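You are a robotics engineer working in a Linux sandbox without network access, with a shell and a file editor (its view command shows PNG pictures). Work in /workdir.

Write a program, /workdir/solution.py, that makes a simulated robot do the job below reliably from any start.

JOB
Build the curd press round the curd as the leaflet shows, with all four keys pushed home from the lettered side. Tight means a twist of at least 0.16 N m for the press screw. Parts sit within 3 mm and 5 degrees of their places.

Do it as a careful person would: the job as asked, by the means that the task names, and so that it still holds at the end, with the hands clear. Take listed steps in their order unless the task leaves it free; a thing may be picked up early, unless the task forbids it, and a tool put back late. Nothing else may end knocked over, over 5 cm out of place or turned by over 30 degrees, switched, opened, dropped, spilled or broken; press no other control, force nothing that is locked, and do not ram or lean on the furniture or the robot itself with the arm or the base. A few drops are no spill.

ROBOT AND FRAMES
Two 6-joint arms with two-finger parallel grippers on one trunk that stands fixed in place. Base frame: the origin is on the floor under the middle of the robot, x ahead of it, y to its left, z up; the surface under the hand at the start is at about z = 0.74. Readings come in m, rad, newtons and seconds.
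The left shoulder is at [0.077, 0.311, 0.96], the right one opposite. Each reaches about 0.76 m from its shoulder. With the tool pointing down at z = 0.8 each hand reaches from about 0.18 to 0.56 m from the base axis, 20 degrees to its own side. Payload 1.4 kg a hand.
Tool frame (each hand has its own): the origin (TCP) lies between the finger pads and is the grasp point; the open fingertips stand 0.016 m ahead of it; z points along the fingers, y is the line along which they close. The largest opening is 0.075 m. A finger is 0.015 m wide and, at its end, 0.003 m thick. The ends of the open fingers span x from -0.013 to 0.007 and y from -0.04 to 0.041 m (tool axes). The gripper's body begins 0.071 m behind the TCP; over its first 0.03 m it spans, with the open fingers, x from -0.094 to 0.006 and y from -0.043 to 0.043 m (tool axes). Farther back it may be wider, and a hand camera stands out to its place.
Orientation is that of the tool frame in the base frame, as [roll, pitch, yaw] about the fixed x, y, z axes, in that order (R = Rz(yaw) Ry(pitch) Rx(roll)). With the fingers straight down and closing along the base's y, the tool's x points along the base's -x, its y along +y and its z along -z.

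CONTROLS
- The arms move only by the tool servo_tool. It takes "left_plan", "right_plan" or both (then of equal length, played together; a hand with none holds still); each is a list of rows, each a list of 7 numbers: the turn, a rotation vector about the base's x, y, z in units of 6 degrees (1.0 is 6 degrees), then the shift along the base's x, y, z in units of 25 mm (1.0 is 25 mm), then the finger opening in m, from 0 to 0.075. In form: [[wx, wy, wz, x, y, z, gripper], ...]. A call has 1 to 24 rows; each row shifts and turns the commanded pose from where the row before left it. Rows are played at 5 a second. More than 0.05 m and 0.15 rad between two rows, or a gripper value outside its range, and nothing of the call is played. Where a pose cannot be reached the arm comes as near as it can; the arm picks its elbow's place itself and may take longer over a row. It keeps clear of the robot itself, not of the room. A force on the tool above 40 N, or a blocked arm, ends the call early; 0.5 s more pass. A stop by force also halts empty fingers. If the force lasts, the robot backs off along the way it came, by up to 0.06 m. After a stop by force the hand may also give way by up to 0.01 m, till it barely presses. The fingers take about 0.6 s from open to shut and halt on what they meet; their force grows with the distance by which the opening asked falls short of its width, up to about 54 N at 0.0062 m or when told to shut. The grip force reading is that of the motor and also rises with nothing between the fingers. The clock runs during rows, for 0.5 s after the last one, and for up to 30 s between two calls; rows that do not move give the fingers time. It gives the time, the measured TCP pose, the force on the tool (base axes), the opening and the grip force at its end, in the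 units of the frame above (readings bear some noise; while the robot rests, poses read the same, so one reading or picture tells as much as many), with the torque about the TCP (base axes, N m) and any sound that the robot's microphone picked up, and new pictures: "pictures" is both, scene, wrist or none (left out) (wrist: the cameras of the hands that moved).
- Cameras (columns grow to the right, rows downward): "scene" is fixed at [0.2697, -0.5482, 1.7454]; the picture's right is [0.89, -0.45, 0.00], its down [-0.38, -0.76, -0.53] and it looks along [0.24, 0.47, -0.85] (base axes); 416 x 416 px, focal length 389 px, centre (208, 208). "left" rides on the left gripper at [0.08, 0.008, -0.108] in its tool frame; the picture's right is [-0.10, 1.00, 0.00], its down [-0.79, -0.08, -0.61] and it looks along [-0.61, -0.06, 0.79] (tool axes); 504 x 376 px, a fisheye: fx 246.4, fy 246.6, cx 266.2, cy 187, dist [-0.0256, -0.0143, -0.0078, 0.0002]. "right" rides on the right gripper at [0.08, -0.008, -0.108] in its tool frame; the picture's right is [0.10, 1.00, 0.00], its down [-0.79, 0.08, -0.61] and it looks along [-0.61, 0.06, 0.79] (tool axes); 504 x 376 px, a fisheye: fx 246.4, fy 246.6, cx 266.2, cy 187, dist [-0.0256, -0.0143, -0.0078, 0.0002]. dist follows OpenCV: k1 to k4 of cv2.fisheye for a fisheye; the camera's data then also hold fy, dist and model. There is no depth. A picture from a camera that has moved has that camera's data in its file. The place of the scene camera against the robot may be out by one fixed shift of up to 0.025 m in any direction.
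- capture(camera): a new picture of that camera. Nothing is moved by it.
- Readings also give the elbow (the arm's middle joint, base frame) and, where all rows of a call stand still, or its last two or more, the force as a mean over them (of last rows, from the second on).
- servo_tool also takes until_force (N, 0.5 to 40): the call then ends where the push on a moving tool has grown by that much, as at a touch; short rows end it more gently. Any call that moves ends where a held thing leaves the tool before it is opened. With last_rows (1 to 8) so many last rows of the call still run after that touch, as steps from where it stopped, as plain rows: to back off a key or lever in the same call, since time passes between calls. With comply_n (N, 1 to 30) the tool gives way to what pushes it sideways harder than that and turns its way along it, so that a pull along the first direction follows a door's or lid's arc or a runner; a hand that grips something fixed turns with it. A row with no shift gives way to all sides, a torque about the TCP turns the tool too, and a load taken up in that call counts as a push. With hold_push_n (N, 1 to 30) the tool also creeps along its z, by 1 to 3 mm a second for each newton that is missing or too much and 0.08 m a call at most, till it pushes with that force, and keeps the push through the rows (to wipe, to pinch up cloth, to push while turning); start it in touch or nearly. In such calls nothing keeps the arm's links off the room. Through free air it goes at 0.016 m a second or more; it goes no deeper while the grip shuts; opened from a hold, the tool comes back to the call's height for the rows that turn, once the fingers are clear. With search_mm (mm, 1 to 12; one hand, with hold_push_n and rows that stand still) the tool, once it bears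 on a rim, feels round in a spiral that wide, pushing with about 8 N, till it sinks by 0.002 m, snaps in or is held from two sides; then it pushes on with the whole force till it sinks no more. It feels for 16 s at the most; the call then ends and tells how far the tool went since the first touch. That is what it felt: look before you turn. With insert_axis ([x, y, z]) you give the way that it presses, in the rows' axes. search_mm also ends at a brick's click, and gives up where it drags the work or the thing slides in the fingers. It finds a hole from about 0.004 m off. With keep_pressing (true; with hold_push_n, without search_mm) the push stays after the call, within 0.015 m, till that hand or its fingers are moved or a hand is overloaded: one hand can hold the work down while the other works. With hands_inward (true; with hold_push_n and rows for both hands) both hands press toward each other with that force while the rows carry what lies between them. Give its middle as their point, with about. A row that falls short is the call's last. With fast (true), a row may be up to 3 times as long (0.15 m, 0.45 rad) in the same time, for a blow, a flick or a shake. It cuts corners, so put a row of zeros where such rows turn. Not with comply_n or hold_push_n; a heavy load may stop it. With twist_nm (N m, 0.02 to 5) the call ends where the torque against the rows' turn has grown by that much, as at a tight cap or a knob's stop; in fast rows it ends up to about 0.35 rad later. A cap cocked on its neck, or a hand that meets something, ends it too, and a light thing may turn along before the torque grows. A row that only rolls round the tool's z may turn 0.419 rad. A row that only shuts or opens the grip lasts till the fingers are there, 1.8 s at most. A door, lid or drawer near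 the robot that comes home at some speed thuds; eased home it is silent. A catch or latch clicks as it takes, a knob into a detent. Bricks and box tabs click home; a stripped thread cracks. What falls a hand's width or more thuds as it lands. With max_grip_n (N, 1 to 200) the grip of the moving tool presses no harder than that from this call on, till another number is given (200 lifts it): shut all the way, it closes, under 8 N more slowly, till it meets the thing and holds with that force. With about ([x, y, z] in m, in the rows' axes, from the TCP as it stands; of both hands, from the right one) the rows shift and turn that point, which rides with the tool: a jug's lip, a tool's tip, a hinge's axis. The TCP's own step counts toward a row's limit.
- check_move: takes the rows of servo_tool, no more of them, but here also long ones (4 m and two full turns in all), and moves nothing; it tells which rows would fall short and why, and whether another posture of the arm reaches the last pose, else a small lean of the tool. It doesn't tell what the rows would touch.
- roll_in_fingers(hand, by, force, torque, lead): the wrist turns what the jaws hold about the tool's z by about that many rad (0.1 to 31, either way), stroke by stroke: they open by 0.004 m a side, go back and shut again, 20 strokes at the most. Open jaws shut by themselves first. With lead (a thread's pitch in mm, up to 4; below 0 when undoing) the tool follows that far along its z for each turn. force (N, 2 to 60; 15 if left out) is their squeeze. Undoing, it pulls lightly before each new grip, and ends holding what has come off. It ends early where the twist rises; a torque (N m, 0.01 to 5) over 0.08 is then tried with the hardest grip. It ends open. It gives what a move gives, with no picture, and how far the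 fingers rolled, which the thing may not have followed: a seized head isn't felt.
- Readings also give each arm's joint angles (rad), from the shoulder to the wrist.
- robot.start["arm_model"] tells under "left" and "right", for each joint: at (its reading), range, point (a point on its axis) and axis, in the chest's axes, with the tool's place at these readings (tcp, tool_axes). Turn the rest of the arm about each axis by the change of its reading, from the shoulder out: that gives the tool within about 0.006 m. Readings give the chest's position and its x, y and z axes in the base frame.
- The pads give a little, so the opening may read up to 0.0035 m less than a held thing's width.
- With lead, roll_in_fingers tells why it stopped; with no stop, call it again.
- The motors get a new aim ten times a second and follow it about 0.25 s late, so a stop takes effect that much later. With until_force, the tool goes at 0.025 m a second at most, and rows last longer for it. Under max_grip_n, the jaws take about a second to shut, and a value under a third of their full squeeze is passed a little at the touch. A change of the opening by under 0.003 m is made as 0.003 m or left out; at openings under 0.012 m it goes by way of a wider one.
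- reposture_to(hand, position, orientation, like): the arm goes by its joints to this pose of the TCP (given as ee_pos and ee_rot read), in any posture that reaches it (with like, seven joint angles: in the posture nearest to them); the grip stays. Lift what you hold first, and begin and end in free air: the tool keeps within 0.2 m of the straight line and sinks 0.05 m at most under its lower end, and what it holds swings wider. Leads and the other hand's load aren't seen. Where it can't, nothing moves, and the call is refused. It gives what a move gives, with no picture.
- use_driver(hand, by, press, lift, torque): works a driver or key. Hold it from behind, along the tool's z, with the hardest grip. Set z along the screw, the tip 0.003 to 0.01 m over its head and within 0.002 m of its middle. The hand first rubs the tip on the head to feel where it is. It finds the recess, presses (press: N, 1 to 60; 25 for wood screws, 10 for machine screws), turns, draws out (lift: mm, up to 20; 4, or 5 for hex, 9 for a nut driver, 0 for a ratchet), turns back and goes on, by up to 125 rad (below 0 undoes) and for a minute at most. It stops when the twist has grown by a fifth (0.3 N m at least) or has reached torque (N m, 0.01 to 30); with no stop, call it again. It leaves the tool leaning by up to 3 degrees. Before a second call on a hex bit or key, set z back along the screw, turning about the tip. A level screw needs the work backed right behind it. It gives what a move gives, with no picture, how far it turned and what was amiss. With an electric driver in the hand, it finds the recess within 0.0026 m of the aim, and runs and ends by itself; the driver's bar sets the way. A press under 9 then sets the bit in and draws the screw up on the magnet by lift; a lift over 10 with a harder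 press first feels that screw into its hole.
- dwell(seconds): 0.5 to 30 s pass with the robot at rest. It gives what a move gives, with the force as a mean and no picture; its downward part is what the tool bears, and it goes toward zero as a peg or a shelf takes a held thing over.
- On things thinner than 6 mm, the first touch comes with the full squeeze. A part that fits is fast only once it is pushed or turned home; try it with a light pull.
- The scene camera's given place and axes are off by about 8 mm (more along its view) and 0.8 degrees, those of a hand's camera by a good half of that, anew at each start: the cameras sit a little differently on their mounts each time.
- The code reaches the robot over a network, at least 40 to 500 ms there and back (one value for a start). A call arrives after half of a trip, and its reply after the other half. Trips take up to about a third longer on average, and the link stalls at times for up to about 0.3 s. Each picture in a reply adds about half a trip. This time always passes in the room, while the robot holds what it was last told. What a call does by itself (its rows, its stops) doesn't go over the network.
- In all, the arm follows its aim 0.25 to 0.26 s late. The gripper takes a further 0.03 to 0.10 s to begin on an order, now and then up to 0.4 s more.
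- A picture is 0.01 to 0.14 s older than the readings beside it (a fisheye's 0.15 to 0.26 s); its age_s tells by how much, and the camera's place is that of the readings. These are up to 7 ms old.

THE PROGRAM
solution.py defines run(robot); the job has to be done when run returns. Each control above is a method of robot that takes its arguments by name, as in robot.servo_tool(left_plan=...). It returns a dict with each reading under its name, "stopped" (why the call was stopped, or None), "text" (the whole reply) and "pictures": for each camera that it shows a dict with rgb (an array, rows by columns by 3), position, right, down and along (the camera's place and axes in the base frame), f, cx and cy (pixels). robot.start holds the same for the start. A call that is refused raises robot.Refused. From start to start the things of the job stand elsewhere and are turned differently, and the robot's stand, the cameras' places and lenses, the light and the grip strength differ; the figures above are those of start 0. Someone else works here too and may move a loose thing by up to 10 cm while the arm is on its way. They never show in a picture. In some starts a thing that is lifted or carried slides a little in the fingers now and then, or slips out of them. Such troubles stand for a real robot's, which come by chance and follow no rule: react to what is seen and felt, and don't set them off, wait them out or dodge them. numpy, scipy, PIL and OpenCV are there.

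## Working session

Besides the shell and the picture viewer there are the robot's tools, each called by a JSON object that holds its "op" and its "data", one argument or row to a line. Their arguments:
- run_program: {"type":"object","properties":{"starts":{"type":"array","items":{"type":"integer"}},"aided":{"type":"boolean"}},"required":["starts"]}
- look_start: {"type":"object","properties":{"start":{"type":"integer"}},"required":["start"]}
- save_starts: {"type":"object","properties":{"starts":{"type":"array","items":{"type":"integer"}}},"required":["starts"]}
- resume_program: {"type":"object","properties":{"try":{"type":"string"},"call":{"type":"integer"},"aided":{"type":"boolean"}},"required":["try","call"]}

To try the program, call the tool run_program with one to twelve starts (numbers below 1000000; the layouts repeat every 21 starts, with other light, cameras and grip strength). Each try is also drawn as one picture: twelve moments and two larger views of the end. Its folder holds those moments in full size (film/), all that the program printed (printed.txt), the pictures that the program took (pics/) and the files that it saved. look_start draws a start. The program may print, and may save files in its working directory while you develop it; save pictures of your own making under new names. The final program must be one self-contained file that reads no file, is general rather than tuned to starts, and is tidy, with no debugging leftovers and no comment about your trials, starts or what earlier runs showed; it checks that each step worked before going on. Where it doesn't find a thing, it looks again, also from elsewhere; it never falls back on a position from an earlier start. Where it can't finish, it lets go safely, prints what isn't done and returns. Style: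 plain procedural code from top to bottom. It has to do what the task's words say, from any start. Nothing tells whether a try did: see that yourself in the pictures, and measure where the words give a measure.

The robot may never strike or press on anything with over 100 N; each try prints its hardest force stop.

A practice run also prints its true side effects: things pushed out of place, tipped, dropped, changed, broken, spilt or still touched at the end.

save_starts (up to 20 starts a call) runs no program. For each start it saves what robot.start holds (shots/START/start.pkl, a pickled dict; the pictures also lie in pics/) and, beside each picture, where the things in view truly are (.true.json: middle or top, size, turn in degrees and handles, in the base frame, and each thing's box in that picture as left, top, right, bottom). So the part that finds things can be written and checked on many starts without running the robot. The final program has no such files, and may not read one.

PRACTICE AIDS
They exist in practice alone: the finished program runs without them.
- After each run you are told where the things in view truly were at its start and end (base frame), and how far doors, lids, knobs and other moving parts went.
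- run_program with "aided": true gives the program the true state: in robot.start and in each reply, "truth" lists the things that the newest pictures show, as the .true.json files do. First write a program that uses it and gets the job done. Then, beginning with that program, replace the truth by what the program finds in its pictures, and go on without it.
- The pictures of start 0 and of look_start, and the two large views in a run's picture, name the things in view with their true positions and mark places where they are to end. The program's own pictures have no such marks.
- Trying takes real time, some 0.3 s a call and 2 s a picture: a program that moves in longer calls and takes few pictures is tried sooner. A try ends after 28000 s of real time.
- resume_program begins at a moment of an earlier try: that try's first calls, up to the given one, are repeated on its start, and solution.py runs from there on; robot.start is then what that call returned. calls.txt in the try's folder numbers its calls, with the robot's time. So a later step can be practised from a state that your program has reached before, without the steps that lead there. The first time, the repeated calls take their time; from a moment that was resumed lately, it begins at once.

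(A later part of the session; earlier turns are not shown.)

```bash
cd /workdir && cat src/j_move.py
```

```text
# ---------------------------------------------------------------- moving the soft arms

ROW_UNITS = np.repeat([6 * DEG, 25 * MM], 3)
WEIGHTS = {"base": 9.5, "plate": 0.3, "curd": 1.9, "side board": 0.9, "end board": 0.3, "follower": 0.4, "pad": 0.4,
           "upright": 0.7, "long key": 0.1, "beam": 1.4, "short key": 0.1, "screw": 0.8}


def give(arm, q, force, point):
    """How far the joints yield when the tool exerts a force at a point of its own frame."""
    axes, points, T = chain(arm.side, q)
    return (np.cross(axes, carry(T, point)[..., None, :] - points) * force[..., None, :]).sum(-1) / JOINT_STIFFNESS


def burden(arm, q):
    """How far the joints yield to the weight of what the hand holds."""
    if arm.held is None:
        return 0 * q
    return give(arm, q, WEIGHTS[arm.held.name] * Z, carry(arm.held.local, middle_of(arm.held.form)))


def lose(thing, why):
    thing.lost = True
    raise Trouble(why)


def send(arm, commands, **options):
    """Have the robot play commanded postures, one a row, and see that the hand still has what it held."""
    T = chain(arm.side, np.vstack([arm.command, commands]))[2]
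    steps = gap(T[:-1], T[1:])
    parts = np.maximum(norm(steps[:, :3]) / 0.149, norm(steps[:, 3:]) / 0.049).astype(int) + 1
    rows = [[*map(float, step / ROW_UNITS), float(arm.opening)] for step in np.repeat(steps / parts[:, None], parts, 0)]
    for first in range(0, len(rows), 24):
        try:
            reply = job.robot.servo_tool(**{arm.name + "_plan": rows[first:first + 24]}, **options)
        except job.robot.Refused as refusal:
            raise Trouble(f"a move of the {arm.name} arm was refused: {refusal}") from refusal
        ended = reply["stopped"] or "out of reach" in reply["text"]
        if ended:
            break
    arm.command = None if ended else commands[-1]
    take_readings(reply)
    thing = arm.held
    if thing is not None and (arm.width < 0.55 * arm.grip_width - 1 * MM or "left the tool" in (reply["stopped"] or "")):
        arm.held = thing.seat = None
        lay(thing, pose_of(thing))
        lose(thing, f"the {thing.name} slipped out of the fingers")
    if reply["stopped"]:
        raise Trouble(f"the {arm.name} arm was stopped: {reply['stopped']}")
    if "meet the other arm" in reply["text"]:
        job.in_the_way, job.berth = other_arm(arm), job.berth + 15 * MM
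        raise Trouble(f"the other arm is in the way of the {arm.name} one")


def drive(arm, postures, efforts, **options):
    """Command postures, the first being the present one, so that the joints get there with the efforts in spite of their sticking."""
    wanted, commands = postures + efforts, []
    arm.slack = np.clip((arm.command - wanted[0]) / JOINT_STICKING, -1, 1)
    for q, step in zip(wanted[1:], np.diff(wanted, axis=0)):
        arm.slack = np.clip(arm.slack + step / 0.0008, -1, 1)
        commands.append(q + arm.slack * JOINT_STICKING)
    send(arm, commands + commands[-1:], **options)


def follow(arm, path, pace=1.0):
    """Go through free air along postures, starting and stopping gently; a part of the miss at the end is put down to the command."""
    T = chain(arm.side, path)[2]
    steps = gap(T[:-1], T[1:])
    along = np.r_[0, np.cumsum(np.maximum(norm(steps[:, :3]) / 0.14, norm(steps[:, 3:]) / 0.042) / pace + 1e-9)]
    marks = np.linspace(0, along[-1], int(along[-1] / 20) + 2)
    for start, end in zip(marks, marks[1:]):
        ramp = np.arange(1, int(end - start) + 4)
        speeds = np.minimum(np.minimum(ramp, ramp[::-1]), 3)
        ticks = start + (end - start) * np.cumsum(speeds) / speeds.sum()
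        postures = np.vstack([arm.q, np.column_stack([np.interp(ticks, along, joint) for joint in path.T])])
        drive(arm, postures, burden(arm, postures))
        miss = norm(tool_at(arm, arm.q)[:3, 3] - tool_at(arm, postures[-1])[:3, 3])
        meant, reached, commanded = chain(arm.side, np.array([postures[-1], arm.q, arm.command]))[2]
        corrected = joints_for(arm.side, nudged(commanded, np.interp(miss / MM, (2, 6, 20), (0.25, 0.8, 0.3)) * gap(meant, reached)))
        arm.command = corrected if np.isfinite(corrected).all() else arm.q
        if miss > 20 * MM:
            raise Trouble(f"the {arm.name} arm is held up")


def reachable(arm, T):
    q = posture(arm, T)
    if leeway(q).min() < -0.02:
        raise Trouble(f"the {arm.name} arm cannot reach far enough")
    return q


def glide(arm, T, pace=0.35):
    """Take the tool straight to T."""
    reachable(arm, T)
    path = posture(arm, between(pose_of(arm), T, 12))
    follow(arm, path[np.isfinite(path).all(1)], pace)


def land(arm, T):
    """glide, and again while the tool has come to rest too far off and is not blocked; how far off it is in the end."""
    miss = np.inf
    for _ in range(4):
        glide(arm, T)
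        miss, before = norm((pose_of(arm) - T)[:3, 3]), miss
        if miss < 1.8 * MM or (miss > 0.8 * before and before > 4 * MM):
            break
    return miss


def set_fingers(arm, opening, **options):
    arm.opening = opening
    send(arm, [arm.command], **options)


def rest_pose(arm):
    return frame([0.29, 0.45 * arm.side, 1.0], aim(20 * arm.side, 5))


def go_along(arm, path, opening):
    if path is None:
        raise Trouble(f"the {arm.name} arm finds no free way")
    arm.opening = opening
    follow(arm, path, 1.0 if arm.held is None else 0.75)


def park(arm):
    """Send an arm to its rest; if the other one bars the way, that goes to its own rest first."""
    def way_home(arm):
        return route(arm, reachable(arm, rest_pose(arm)), arm.width)

    other, path = other_arm(arm), way_home(arm)
    if path is None:
        go_along(other, way_home(other), other.opening)
        path = way_home(arm)
    go_along(arm, path, arm.opening)


def make_way(arm, postures):
    """Send the other arm to its rest if it is near where this one is going."""
    other = other_arm(arm)
    if arm_gap(arm, postures, arm_solids(other, other.q, other.width)).min() < 5 * MM:
        park(other)


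def travel(arm, T, opening=None):
    """Take the tool to T round all that is in the way."""
    goal, opening = reachable(arm, T), arm.opening if opening is None else opening
    make_way(arm, goal[None])
    path = route(arm, goal, max(opening, arm.width))
    if path is None:
        park(other_arm(arm))
        path = route(arm, goal, max(opening, arm.width))
    if path is None:
        park(arm)
        path = route(arm, goal, max(opening, arm.width))
    go_along(arm, path, opening)


# ---------------------------------------------------------------- looking

def vantages():
    """Camera poses all round the origin that have it in a part of the picture which the fingers leave free."""
    bearing, height, distance, roll, aside = np.array(list(itertools.product(
        range(0, 360, 20), (22, 35, 48, 62, 78), (0.17, 0.22, 0.29), range(-90, 91, 30), (-30, 0, 30)))).T
    sight = rz(bearing * DEG) @ ry(-(90 + height) * DEG) @ rz(-90 * DEG)
    return frame(-sight[:, :, 2] * distance[:, None], sight @ rz(roll * DEG) @ rx(-18 * DEG) @ ry(aside * DEG))


VANTAGES = vantages()


def best_view(arm, points, slant, screens=()):
    """The cost and the tool pose of the best look at points; slant gives the cost of each direction to look from."""
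    cameras = shifted(VANTAGES, points.mean(0))
    tools = cameras @ inv(arm.camera.local)
    q, solids = posture(arm, tools), obstacles()
    live = leeway(q) > 0.08
    offsets = VANTAGES[live, :3, 3]
    cost = norm(offsets) / 0.15 + slant(unit(offsets)) + 0.12 * norm(q[live] - arm.q) + 2 * np.maximum(0.25 - leeway(q[live]), 0)
    eyes, which = np.unique(cameras[live, :3, 3].round(5), axis=0, return_inverse=True)
    starts, ends, hidden = np.repeat(eyes, len(points), 0), np.tile(points, (len(eyes), 1)), False
    for form, T in solids + list(screens):
        hidden = hidden | hidden_by(form.boxes, carry(inv(T), starts), carry(inv(T), ends), -1 * MM)
    cost += 4 * np.reshape(hidden, (len(eyes), len(points))).mean(1)[which.ravel()]
    order = np.argsort(cost)
    for some in np.split(order, range(60, len(order), 60)):
        free = (arm_room(arm, q[live][some], WIDE, solids) > 19 * MM) & (arm_gap(arm, q[live][some], screens) > -5 * MM)
        if free.any():
            return cost[some[free.argmax()]], tools[live][some[free.argmax()]]
    return np.inf, None


def watch(arm, points, slant, screens):
    """Take an arm's camera to the best look at points that it can get to while the other arm stays where it is."""
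    _, T = best_view(arm, points, slant, screens)
    path = None if T is None else route(arm, posture(arm, T), WIDE)
    try:
        go_along(arm, path, WIDE)
    except Trouble:
        job.in_the_way = None


def look(arm, *things):
    """Take a picture and learn from it where the things are; which of them it showed."""
    age_wobble(other_arm(arm))
    take_view(arm, job.robot.capture(camera=arm.name)["pictures"][arm.name])
    get_bearings(arm.view)
    return [thing for thing in things if is_known(thing) and track(arm.view, thing)]


def slide_of(thing, turns, shifts):
    """The covariance of a held thing's turning about the finger pads and sliding between them."""
    M = lever(thing.local[:3, 3] - PAD_POINT * Z)
    return M @ spread(turns, shifts) @ M.T


def buried(thing, T):
    """Whether a part at T would reach farther into the press than it does in its seat."""
    if thing.seat is None or thing.seat.on is None:
        return False
    press = [(part.form, pose_of(part)) for part in (job.base, *job.built)]
    there, seated = clearance(carry(np.array([T, seat_pose(thing.seat)]), thing.form.points), 0, press)
    return there < min(seated, 0) - 2 * MM


def track(view, thing):
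    """observe, allowing for the thing having slid in the fingers or been nudged if the picture fits that clearly better."""
    found = sighting(view, thing)
    if (found.score < 0.8 or found.strain > 20) and found.length > 30 and thing not in (*job.trays, *job.built):
        kept = job.covariance.copy()
        if thing.parent in job.arms:
            loosen(thing, slide_of(thing, [1, 7, 1], [5, 0.7, 5]))
        else:
            loosen(thing, spread(4, 4) if thing.seat and thing.seat.on else spread([3, 3, 5], [6, 6, 2.5]))
        other = sighting(view, thing)
        sound = not buried(thing, other.pose) and (thing is not job.base or (other.score > 0.65 and other.length > 400))
        margin = 0.25 if thing.parent in job.trays else 0.1
        if other.score - 0.004 * other.strain > found.score - 0.004 * found.strain + margin and credible(other) and sound:
            found = other
        else:
            job.covariance = kept
    if credible(found):
        learn(*found.lesson)
    return credible(found)


def lookouts(arm, scatter):
    """Four tool poses from which an arm's camera overlooks its side of the table; with scatter, new ones each time."""
    poses = []
    for usual in ((0.42, 0.15, 1.0, -40, 20), (0.36, 0.33, 0.99, 0, 5), (0.48, 0.35, 0.98, 5, 25), (0.31, 0.33, 0.97, 0, 0)):
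        x, y, z, yaw, lean = (usual + scatter * job.chance.uniform(-1, 1, (20, 5)) * (0.03, 0.05, 0.01, 15, 6)).T
        T = frame(np.column_stack([x, y * arm.side, z]), aim(yaw * arm.side, lean))
        poses.append(T[np.minimum(leeway(posture(arm, T)), 0.1).argmax()])
    return poses


def view_from(arm, T):
    travel(arm, T, WIDE if arm.held is None else None)
    look(arm, *(thing for thing in (*job.trays, job.base) if not thing.lost))
    return keep_view(arm)


def seek(thing):
    """Search for a thing: from above the side of the table where it last was, then from above the other."""
    last = frame([0.42, 0.33 * thing.side, TRAY]) if thing.local is None else pose_of(thing)
    for arm in sorted(job.arms, key=lambda arm: (arm.held is not None, -arm.side * last[1, 3])):
        views = []
        for T in sorted(lookouts(arm, 1), key=lambda T: norm(T[:2, 3] - last[:2, 3])):
            views.append(view_from(arm, T))
            if find(thing, views, side_region(arm, inner=-0.15), 0.55 if len(views) < 4 else 0.37):
                thing.confirmed = norm(carry(pose_of(thing), middle_of(thing.form)) - carry(last, middle_of(thing.form))) < 12 * MM
                if thing is job.base and thing.local[:3, 0] @ last[:3, 0] < 0:
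                    thing.local = thing.local @ frame(R=rz(np.pi))
                return True
    raise Trouble(f"the {thing.name} is nowhere to be seen")
```

```bash
cd /workdir && cat src/k_skills.py
```

```text
# ---------------------------------------------------------------- taking and putting

TRIES = 10
ENTRIES = 5
GRIP_FORCES = {"curd": 3.5}
SQUASHES = {"curd": 10 * MM}


def way_out(arm, T, width, thing):
    marks = rate_visit(arm, T[None], np.array([width]), obstacles(thing), np.zeros(1))[:, 0]
    return ways_out(T)[marks.argmax()]


def withdraw(arm, thing, grasp, T, why):
    """Give up taking a thing, and go back to T; the thing has to be searched for."""
    thing.lost = True
    thing.misses.append(pose_of(thing) @ grasp.tool[0])
    glide(arm, T)
    raise Trouble(why)


def take(arm, thing, grasp):
    """Close the hand on a thing, looking at it twice on the way."""
    tool, width, span = grasp.tool[0], grasp.width[0], grasp.span[0]
    planned = pose_of(thing) @ tool
    way = way_out(arm, planned, span, thing)
    make_way(arm, reachable(arm, planned)[None])
    start = shifted(planned, 45 * MM * way)
    travel(arm, start, opening_for(span))
    trusted, thing.confirmed = thing.confirmed or thing.parent in (job.base, *job.built), False
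    if thing.seat is None:
        loosen(thing, spread([0.3, 0.3, 1], [1, 1, 0.3]))
    for back in (18 * MM, 0):
        if not look(arm, thing) and not trusted:
            withdraw(arm, thing, grasp, start, f"the {thing.name} is not where it was")
        if norm(gap(planned, pose_of(thing) @ tool) * [0.05, 0.05, 0.05, 1, 1, 1]) > 12 * MM:
            raise Trouble(f"the {thing.name} lies otherwise than was thought")
        if back:
            glide(arm, shifted(pose_of(thing) @ tool, back * way))
    if land(arm, pose_of(thing) @ tool) > 4 * MM:
        withdraw(arm, thing, grasp, start, f"the fingers do not get round the {thing.name}")
    set_fingers(arm, 0, max_grip_n=GRIP_FORCES.get(thing.name, 200))
    if not -SQUASHES.get(thing.name, 4.5 * MM) < arm.width - width < 2.5 * MM:
        set_fingers(arm, opening_for(span))
        withdraw(arm, thing, grasp, start, f"the fingers missed the {thing.name}")
    error = gap(np.eye(4), inv(pose_of(arm)) @ pose_of(thing) @ tool)
    attach(thing, arm, nudged(np.eye(4), error * [0, 1, 0, 1, 0, 1]) @ inv(grasp.gripped[0]), np.zeros((6, 6)))
    loosen(thing, slide_of(thing, [0.7, 2, 0.7], [1.5, 0.4, 1.5]))
    if thing.name == "follower":
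        loosen(thing, spread([0, 0, 3], 0, thing.local))
    arm.held, arm.grip_width = thing, width


def lift(arm):
    """Draw the held thing out of its seat or up from where it lies."""
    thing = arm.held
    seat, thing.seat = thing.seat, None
    out = -seat_way(seat) * max(seat.depth - misfit(thing, seat)[0] + 10 * MM, 25 * MM) if seat else 25 * MM * Z
    if seat and seat.on:
        bear(arm, seat.foot, (pose_of(thing), 0, 3))
    glide(arm, shifted(pose_of(arm), out))
    inspect(arm, thing, None)


def look_with_both(arm, *things):
    return look(arm, job.base, *job.built, *things) + look(other_arm(arm), job.base, *job.built, *things)


def inspect(arm, thing, seat):
    """Look at a part, and with both cameras if it has to fit a seat on another; whether it showed.

    The squeezed curd has no true outline, so it is not looked for while it is held.
    """
    if arm.held is thing:
        loosen(thing, slide_of(thing, [0.03, 0.4, 0.03], [0.3, 0.02, 0.3]))
    sought = [] if arm.held is thing and thing.name in SQUASHES else [thing]
    if seat is None or seat.on is None:
        return bool(sought and look(arm, thing))
    seen = look_with_both(arm, *sought)
    if job.base not in seen:
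        lose(job.base, "the base is not where it was")
    return thing in seen


def station_watcher(arm, seat, anew=False):
    """Bring the other hand's camera to where it sees the held part go in, from a different side, and if anew from another than so far."""
    thing, watcher = arm.held, other_arm(arm)
    inward = (thing.form.points - seat.foot) @ (seat.local[:3, :3].T @ seat.way)
    span = (10 if seat.way[2] else 25) * MM
    off = np.abs(inward - min(0, misfit(thing, seat)[0] - seat.depth) + span)
    rim = thing.form.points[off <= max(span, off.min()) + 1 * MM]
    points = carry(pose_of(thing), rim[::max(1, len(rim) // 24)])
    own, last = (unit(pose_of(hand.camera)[:3, 3] - points.mean(0)) for hand in (arm, watcher))
    closing = pose_of(arm)[:3, 1]
    home = seat_pose(seat) @ inv(thing.local)
    postures = [arm.q, posture(arm, home), posture(arm, shifted(home, 45 * MM * way_out(arm, home, arm.width, thing)))]
    screens = [part for q in postures if np.isfinite(q).all() for part in arm_solids(arm, q, opening_for(arm.width))]
    watch(watcher, points, lambda ways: (ways @ own) ** 2 + 2 * (1 - np.abs(ways @ closing)) + np.abs(ways[:, 2] - 0.55)
          + anew * np.maximum(ways @ last, 0) ** 8, screens)


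def examine(arm, thing, seat):
    """Look at a part in its seat with both hands, each from a new side and across the way that it went in; whether it showed."""
    way, inward = seat_way(seat), thing.form.points @ (seat.local[:3, :3].T @ seat.way)
    rear = thing.form.points[inward < inward.min() + 20 * MM]
    points = carry(seat_pose(seat), rear[::max(1, len(rear) // 24)])
    for viewer, other in itertools.permutations((arm, other_arm(arm))):
        last = unit(pose_of(viewer.camera)[:3, 3] - points.mean(0))
        watch(viewer, points, lambda ways: 1.5 * (ways @ way) ** 2 + np.maximum(ways @ last, 0) ** 8, arm_solids(other, other.q, other.width))
    return thing in look_with_both(arm, thing)


def bear(arm, point, *stages):
    """Move the held part through stages, each a pose for it, a force that it exerts at a point and a number of rows."""
    point = carry(arm.held.local, point)
    postures, efforts = [arm.q], [arm.command - arm.slack * JOINT_STICKING - arm.q]
    for T, force, rows in stages:
        q = reachable(arm, T @ inv(arm.held.local))
        postures.extend(np.linspace(postures[-1], q, rows + 1)[1:])
        efforts.extend(np.linspace(efforts[-1], give(arm, q, force * np.ones(3), point) + burden(arm, q), rows + 1)[1:])
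    drive(arm, np.array(postures), np.array(efforts))


def line_up(arm, seat, anew):
    """Hold the part just before the mouth of its seat; if anew, have it watched from elsewhere."""
    thing = arm.held
    if anew and seat.on is not None:
        station_watcher(arm, seat, anew)
    for _ in range(3):
        glide(arm, entry_pose(seat, -5 * MM, 1, 1) @ inv(thing.local))
        if seat.on is None:
            return
        inspect(arm, thing, seat)
        if norm(carry(pose_of(thing), seat.toe) - carry(entry_pose(seat, -5 * MM, 1, 1), seat.toe)) < 3.5 * MM:
            return


def set_toe(arm, seat):
    """Set the part's toe into the mouth of its seat."""
    T = entry_pose(seat, min(seat.depth, 4 * MM), 1, 1)
    bear(arm, seat.toe, (T, 0, 5), (T, 0.8 * bool(seat.shoves) * seat_way(seat), 3))


def toe_offset(thing, seat):
    """Where a part's toe is, from its place in the seat, along the axes of what has the seat."""
    return (carry(pose_of(thing), seat.toe) - carry(seat_pose(seat), seat.toe)) @ pose_of(seat.on)[:3, :3]


def enter(arm, seat):
    """Shove the part's toe into the corner of its seat and right it there; whether it stayed in."""
    thing, way, aside = arm.held, seat_way(seat), np.abs(np.sign(seat.aside))
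    set_toe(arm, seat)
    for shove in seat.shoves:
        slanted, aside = aside, aside * (shove == 0)
        force, deep = pose_of(seat.on)[:3, :3] @ shove, sunk(thing, seat, seat.toe)
        bear(arm, seat.toe, (entry_pose(seat, deep, aside, slanted), 2 * way + force, 7),
             (entry_pose(seat, min(seat.depth, deep + 4 * MM), aside, slanted), way + 0.45 * force, 4))
        deep = sunk(thing, seat, seat.toe)
        if deep < (2.5 if aside.any() else 0.8) * MM or toe_offset(thing, seat) @ unit(shove) > 7.5 * MM:
            return False
        if not aside.any():
            bear(arm, seat.foot, (entry_pose(seat, deep), 2.5 * way + 0.8 * force, 7), (entry_pose(seat, min(seat.depth, deep + 4 * MM)), 1.5 * way, 5))
    return True


def enter_grooves(arm, seat):
    """Get an end board's toe into one groove, and then swing its heel into the other; whether both stayed in.

    The side boards lean away at a touch, so the board is shoved only along them and is steered across them.
    """
    def stage(deep, across, slanted, swing, down, along, rows):
        T = entry_pose(moved_seat(seat, across * MM * Y), deep * MM, 0, np.array([*slanted, 0]))
        return pivot(carry(T, seat.toe), swing * np.sign(seat.aside[0]) * DEG * Z) @ T, along * shove - down * Z, rows

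    board, shove = arm.held, pose_of(seat.on)[:3, :3] @ seat.shoves[0]
    set_toe(arm, seat)
    bear(arm, seat.toe, stage(sunk(board, seat, seat.toe) / MM, 0, (1, 1), 1.2, 1.6, 1, 7), stage(7, 0, (1, 1), 1.2, 1, 0.45, 4))
    if sunk(board, seat, seat.toe) < 1.5 * MM or toe_offset(board, seat) @ unit(seat.shoves[0]) > 7.5 * MM:
        return False
    bear(arm, seat.toe, stage(6, 2, (1, 1), 1.2, 0.3, 0.15, 5))
    across = 2 + 0.6 * np.clip(2 - toe_offset(board, seat)[1] / MM, -2.5, 2.5)
    bear(arm, seat.foot, stage(6, across, (1, 0.25), 1.2, 0.5, 0.1, 6), stage(6, across, (1, 0.25), -0.6, 0.8, 0.45, 6))
    bear(arm, seat.foot, stage(7, across, (0, 0), 0, 1.2, 0.45, 6), stage(13, 0.5, (0, 0), 0, 0.3, 0, 4))
    if sunk(board, seat, seat.foot) < 5 * MM:
        return False
    bear(arm, seat.foot, *(stage(15, -0.5, (0, 0), swing, 0, 0, 4) for swing in (1.5, -1.5, 0)))
    return True


def push(arm, seat):
    """Push the held part along its seat till it is home, wriggling it where it sticks; how deep it has got."""
    thing, way, stalls = arm.held, seat_way(seat), 0
    deep = sunk(thing, seat, seat.foot)
    while deep < seat.depth - 2 * MM and stalls < (3 if deep > 3 * MM else 2):
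        ahead = entry_pose(seat, min(seat.depth, deep + (12 if deep > 8 * MM else 7) * MM))
        turns = [pose_of(seat.on)[:3, :3] @ np.roll(seat.way, k) * s * 1.5 * DEG for k in range(3) for s in BOTH if stalls]
        wriggles = [(pivot(carry(ahead, seat.foot), vector) @ ahead, 1.5 * stalls * way, 3) for vector in turns]
        bear(arm, seat.foot, *wriggles, (ahead, 1.5 * stalls * way, 4))
        deep, before = sunk(thing, seat, seat.foot), deep
        stalls = stalls + 1 if deep < before + 3 * MM else 0
    return deep


def rest_in(arm, seat, deep):
    """Press the held part lightly down, and let the seat take its weight."""
    weight, down = WEIGHTS[arm.held.name] * -Z, seat.way[2] * Z
    bear(arm, seat.foot, (entry_pose(seat, min(seat.depth, deep + 2 * MM)), weight + 1.5 * down, 4),
         (entry_pose(seat, min(seat.depth, deep + 1 * MM)), weight + 0.7 * down, 2))


def is_in(thing, seat):
    """Whether a part is so far in its seat that it stays there when it is let go."""
    short, beside, angle = misfit(thing, seat)
    deep = min(seat.depth - short, 16 * MM)
    enough = short < 5 * MM if thing.form is END_BOARD else deep >= min(0.55 * seat.depth, 16 * MM)
    return enough and beside < 2.5 * MM + 0.3 * deep and angle < 8 * DEG


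def agreement(thing, T):
    """How well the newest pictures of both hands show a part at T."""
    fits = []
    for arm in job.arms:
        arm.view.pose = pose_of(arm.camera)
        fits.append(fit(arm.view, thing.form, T, firmness(0.7, 0.5), in_the_way(thing, arm.view), (1.5, 1.0, 0.7)))
    return sum(found.score * found.length for found in fits) / (sum(found.length for found in fits) + 20)


def sits(thing, seat):
    """Whether a part that was let go sits in its seat, as far as the pictures tell."""
    short, beside, angle = misfit(thing, seat)
    if seat.on is None:
        return thing is not job.base or (beside < 15 * MM and angle < 7 * DEG)
    if seat.rest or thing.form is SCREW:
        return is_in(thing, seat)
    if seat.depth - sunk(thing, seat, seat.sole).min() > 1.9 * MM or beside > 2 * MM or angle > 3 * DEG:
        margin = np.interp(abs(short) + beside, [5 * MM, 15 * MM], [-0.02, 0.08])
        if agreement(thing, seat_pose(seat)) < max(0.45, agreement(thing, pose_of(thing)) + margin):
            return False
    attach(thing, seat.on, seat.local, spread(1, 1.2 if thing.name in SQUASHES else 0.5))
    for arm in job.arms:
        observe(arm.view, thing)
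    return True


def leave(arm, seat):
    """Count the held part as lying in its seat."""
    thing, arm.held = arm.held, None
    fall = np.clip(misfit(thing, seat)[0], 0, seat.drop) * seat.way
    attach(thing, seat.on, shifted(inv(pose_of(seat.on)) @ pose_of(thing), fall), spread(1.2, 1 + np.abs(seat.way)))
    if seat.on is None:
        lay(thing, thing.local, 1.5, 1.5)


def release(arm, seat):
    """Open the hand and draw it back."""
    way = way_out(arm, pose_of(arm), arm.grip_width, arm.held)
    leave(arm, seat)
    set_fingers(arm, opening_for(arm.grip_width))
    glide(arm, shifted(pose_of(arm), 45 * MM * way))


def holds(arm, seat, attempt):
    """Whether the held part may be let go; the curd, which nothing guides, has to have come down near enough to its place."""
    thing = arm.held
    if thing.name in SQUASHES:
        return misfit(thing, seat)[1] < (1.3 + 0.6 * attempt) * MM
    shake(thing, seat)
    inspect(arm, thing, seat)
    return is_in(thing, seat)


def insert(arm, seat):
    """Work the held part into a seat; after a miss it is drawn back and aimed a little differently."""
    thing = arm.held
    for attempt in range(ENTRIES):
        across = np.roll(seat.way, 1) * np.cos(2.4 * attempt) + np.roll(seat.way, 2) * np.sin(2.4 * attempt)
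        aimed = moved_seat(seat, across * max(0, attempt - 1) * 0.7 * MM)
        inside_already = attempt == 0 and engaged(thing, seat)
        if not inside_already:
            line_up(arm, aimed, attempt == 2)
        if inside_already or (enter_grooves if thing.form is END_BOARD and seat.on else enter)(arm, aimed):
            rest_in(arm, aimed, push(arm, aimed))
            if seat.on is None or holds(arm, seat, attempt):
                return
        out = max(0, sunk(thing, seat, seat.sole).max()) + 5 * MM
        bear(arm, seat.foot, (pose_of(thing), 0, 3), (shifted(pose_of(thing), -out * seat_way(seat)), 0, 4 + int(out / (5 * MM))))
        shake(thing, seat)
    thing.awkward = True
    lose(job.base, f"the {thing.name} did not go in")


def shake(thing, seat):
    """Allow for what pushing may have moved: the press, the part that has the seat, and a part in the fingers."""
    loosen(job.base, spread([0, 0, 0.1], [0.3, 0.3, 0]) if seat.way[2] else spread([0, 0, 0.5], [1, 1, 0]))
    if seat.on is not job.base:
        loosen(seat.on, spread(0.4, 0.4))
    if thing.parent in job.arms:
        loosen(thing, slide_of(thing, [0.3, 1.5, 0.3], [0.7, 0.1, 0.7]))


def put(arm, seat):
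    """Bring the held part into a seat, let go of it and see that it sits there."""
    thing = arm.held
    if not engaged(thing, seat):
        if thing.seat and engaged(thing, thing.seat):
            lift(arm)
        make_way(arm, reachable(arm, seat_pose(seat) @ inv(thing.local))[None])
        travel(arm, entry_pose(seat, -15 * MM, 1, 1) @ inv(thing.local))
    thing.seat = seat
    if seat.on is not None:
        station_watcher(arm, seat)
    inspect(arm, thing, seat)
    insert(arm, moved_seat(seat, -seat.drop * seat.way))
    release(arm, seat)
    if not inspect(arm, thing, seat) and seat.on is None:
        lose(thing, f"the {thing.name} is not where it was put")
    if sits(thing, seat):
        return
    examine(arm, thing, seat)
    if not sits(thing, seat):
        thing.seat = moved_seat(seat, np.zeros(3))
        raise Trouble(f"the {thing.name} has not stayed in its place")


def poke(key):
    """Push a key that is part of the way in right home with shut fingertips, harder each time that it is seen to be short."""
    seat = moved_seat(key.seat, key.seat.way * key.seat.rest)
    arm, T = plan_poke(key, seat)
    hold = inv(T) @ seat_pose(seat)
    make_way(arm, reachable(arm, T)[None])
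    travel(arm, shifted(T, -seat_way(seat) * (misfit(key, seat)[0] + 15 * MM)), 0)
    inspect(arm, key, seat)
    for force in (3, 4.5, 6):
        attach(key, arm, hold, np.zeros((6, 6)))
        arm.held, arm.grip_width = key, 0
        try:
            bear(arm, seat.foot, (entry_pose(seat, min(seat.depth, push(arm, seat))), force * seat_way(seat), 6))
        finally:
            leave(arm, seat)
        felt = misfit(key, seat)[0]
        key.local = shifted(seat.local, -seat.way * max(0, felt))
        glide(arm, entry_pose(seat, seat.depth - felt - 15 * MM) @ inv(hold))
        shake(key, seat)
        if not inspect(arm, key, seat) and felt < -9 * MM:
            lose(key, f"the {key.name} is not in its hole")
        if misfit(key, seat)[0] < 1.2 * MM:
            break
    if not sits(key, seat):
        raise Trouble(f"the {key.name} has not gone home")


def advance(thing, seats):
    """Take a part one move on toward one of its seats; whether it is home."""
    for part in (job.base, thing):
        if part.lost:
            seek(part)
    if thing.seat in seats and thing.seat.rest and thing.parent not in job.arms:
        poke(thing)
        return True
    plan = plan_move(thing, seats)
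    if plan.arm.held is None:
        take(plan.arm, thing, plan.grasp)
        if not engaged(thing, plan.seat):
            lift(plan.arm)
            plan = plan_move(thing, seats)
    thing.detours += plan.seat not in seats
    put(plan.arm, plan.seat)
    return plan.seat in seats and not plan.seat.rest


def persist(failure, step, *arguments):
    """Repeat a step till it tells that it is done."""
    job.berth = BERTH
    for _ in range(TRIES):
        try:
            arm, job.in_the_way = job.in_the_way, None
            if arm is not None:
                park(arm)
            if step(*arguments):
                return
        except (Trouble, np.linalg.LinAlgError) as trouble:
            print(f"Trying again: {trouble}")
    raise Trouble(failure)


def install(thing, seats):
    """Get a part into one of its seats, whatever it takes: searching, taking it anew, trying again."""
    persist(f"the {thing.name} could not be put in its place", advance, thing, seats)
    thing.seats = seats
    if thing is not job.base:
        job.built.append(thing)


def recheck(key):
    """See that a key has stayed home; else push it home again, or fetch it back."""
    seat = moved_seat(key.seat, key.seat.way * key.seat.rest)
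    job.built.remove(key)
    loosen(key, spread(0.3, [0.2, 5, 0.2], key.local))
    key.lost = not any(examine(job.arms[1], key, seat) for _ in range(3))
    if key.lost or misfit(key, seat)[0] > 1.5 * MM:
        install(key, key.seats)
    else:
        job.built.append(key)
```

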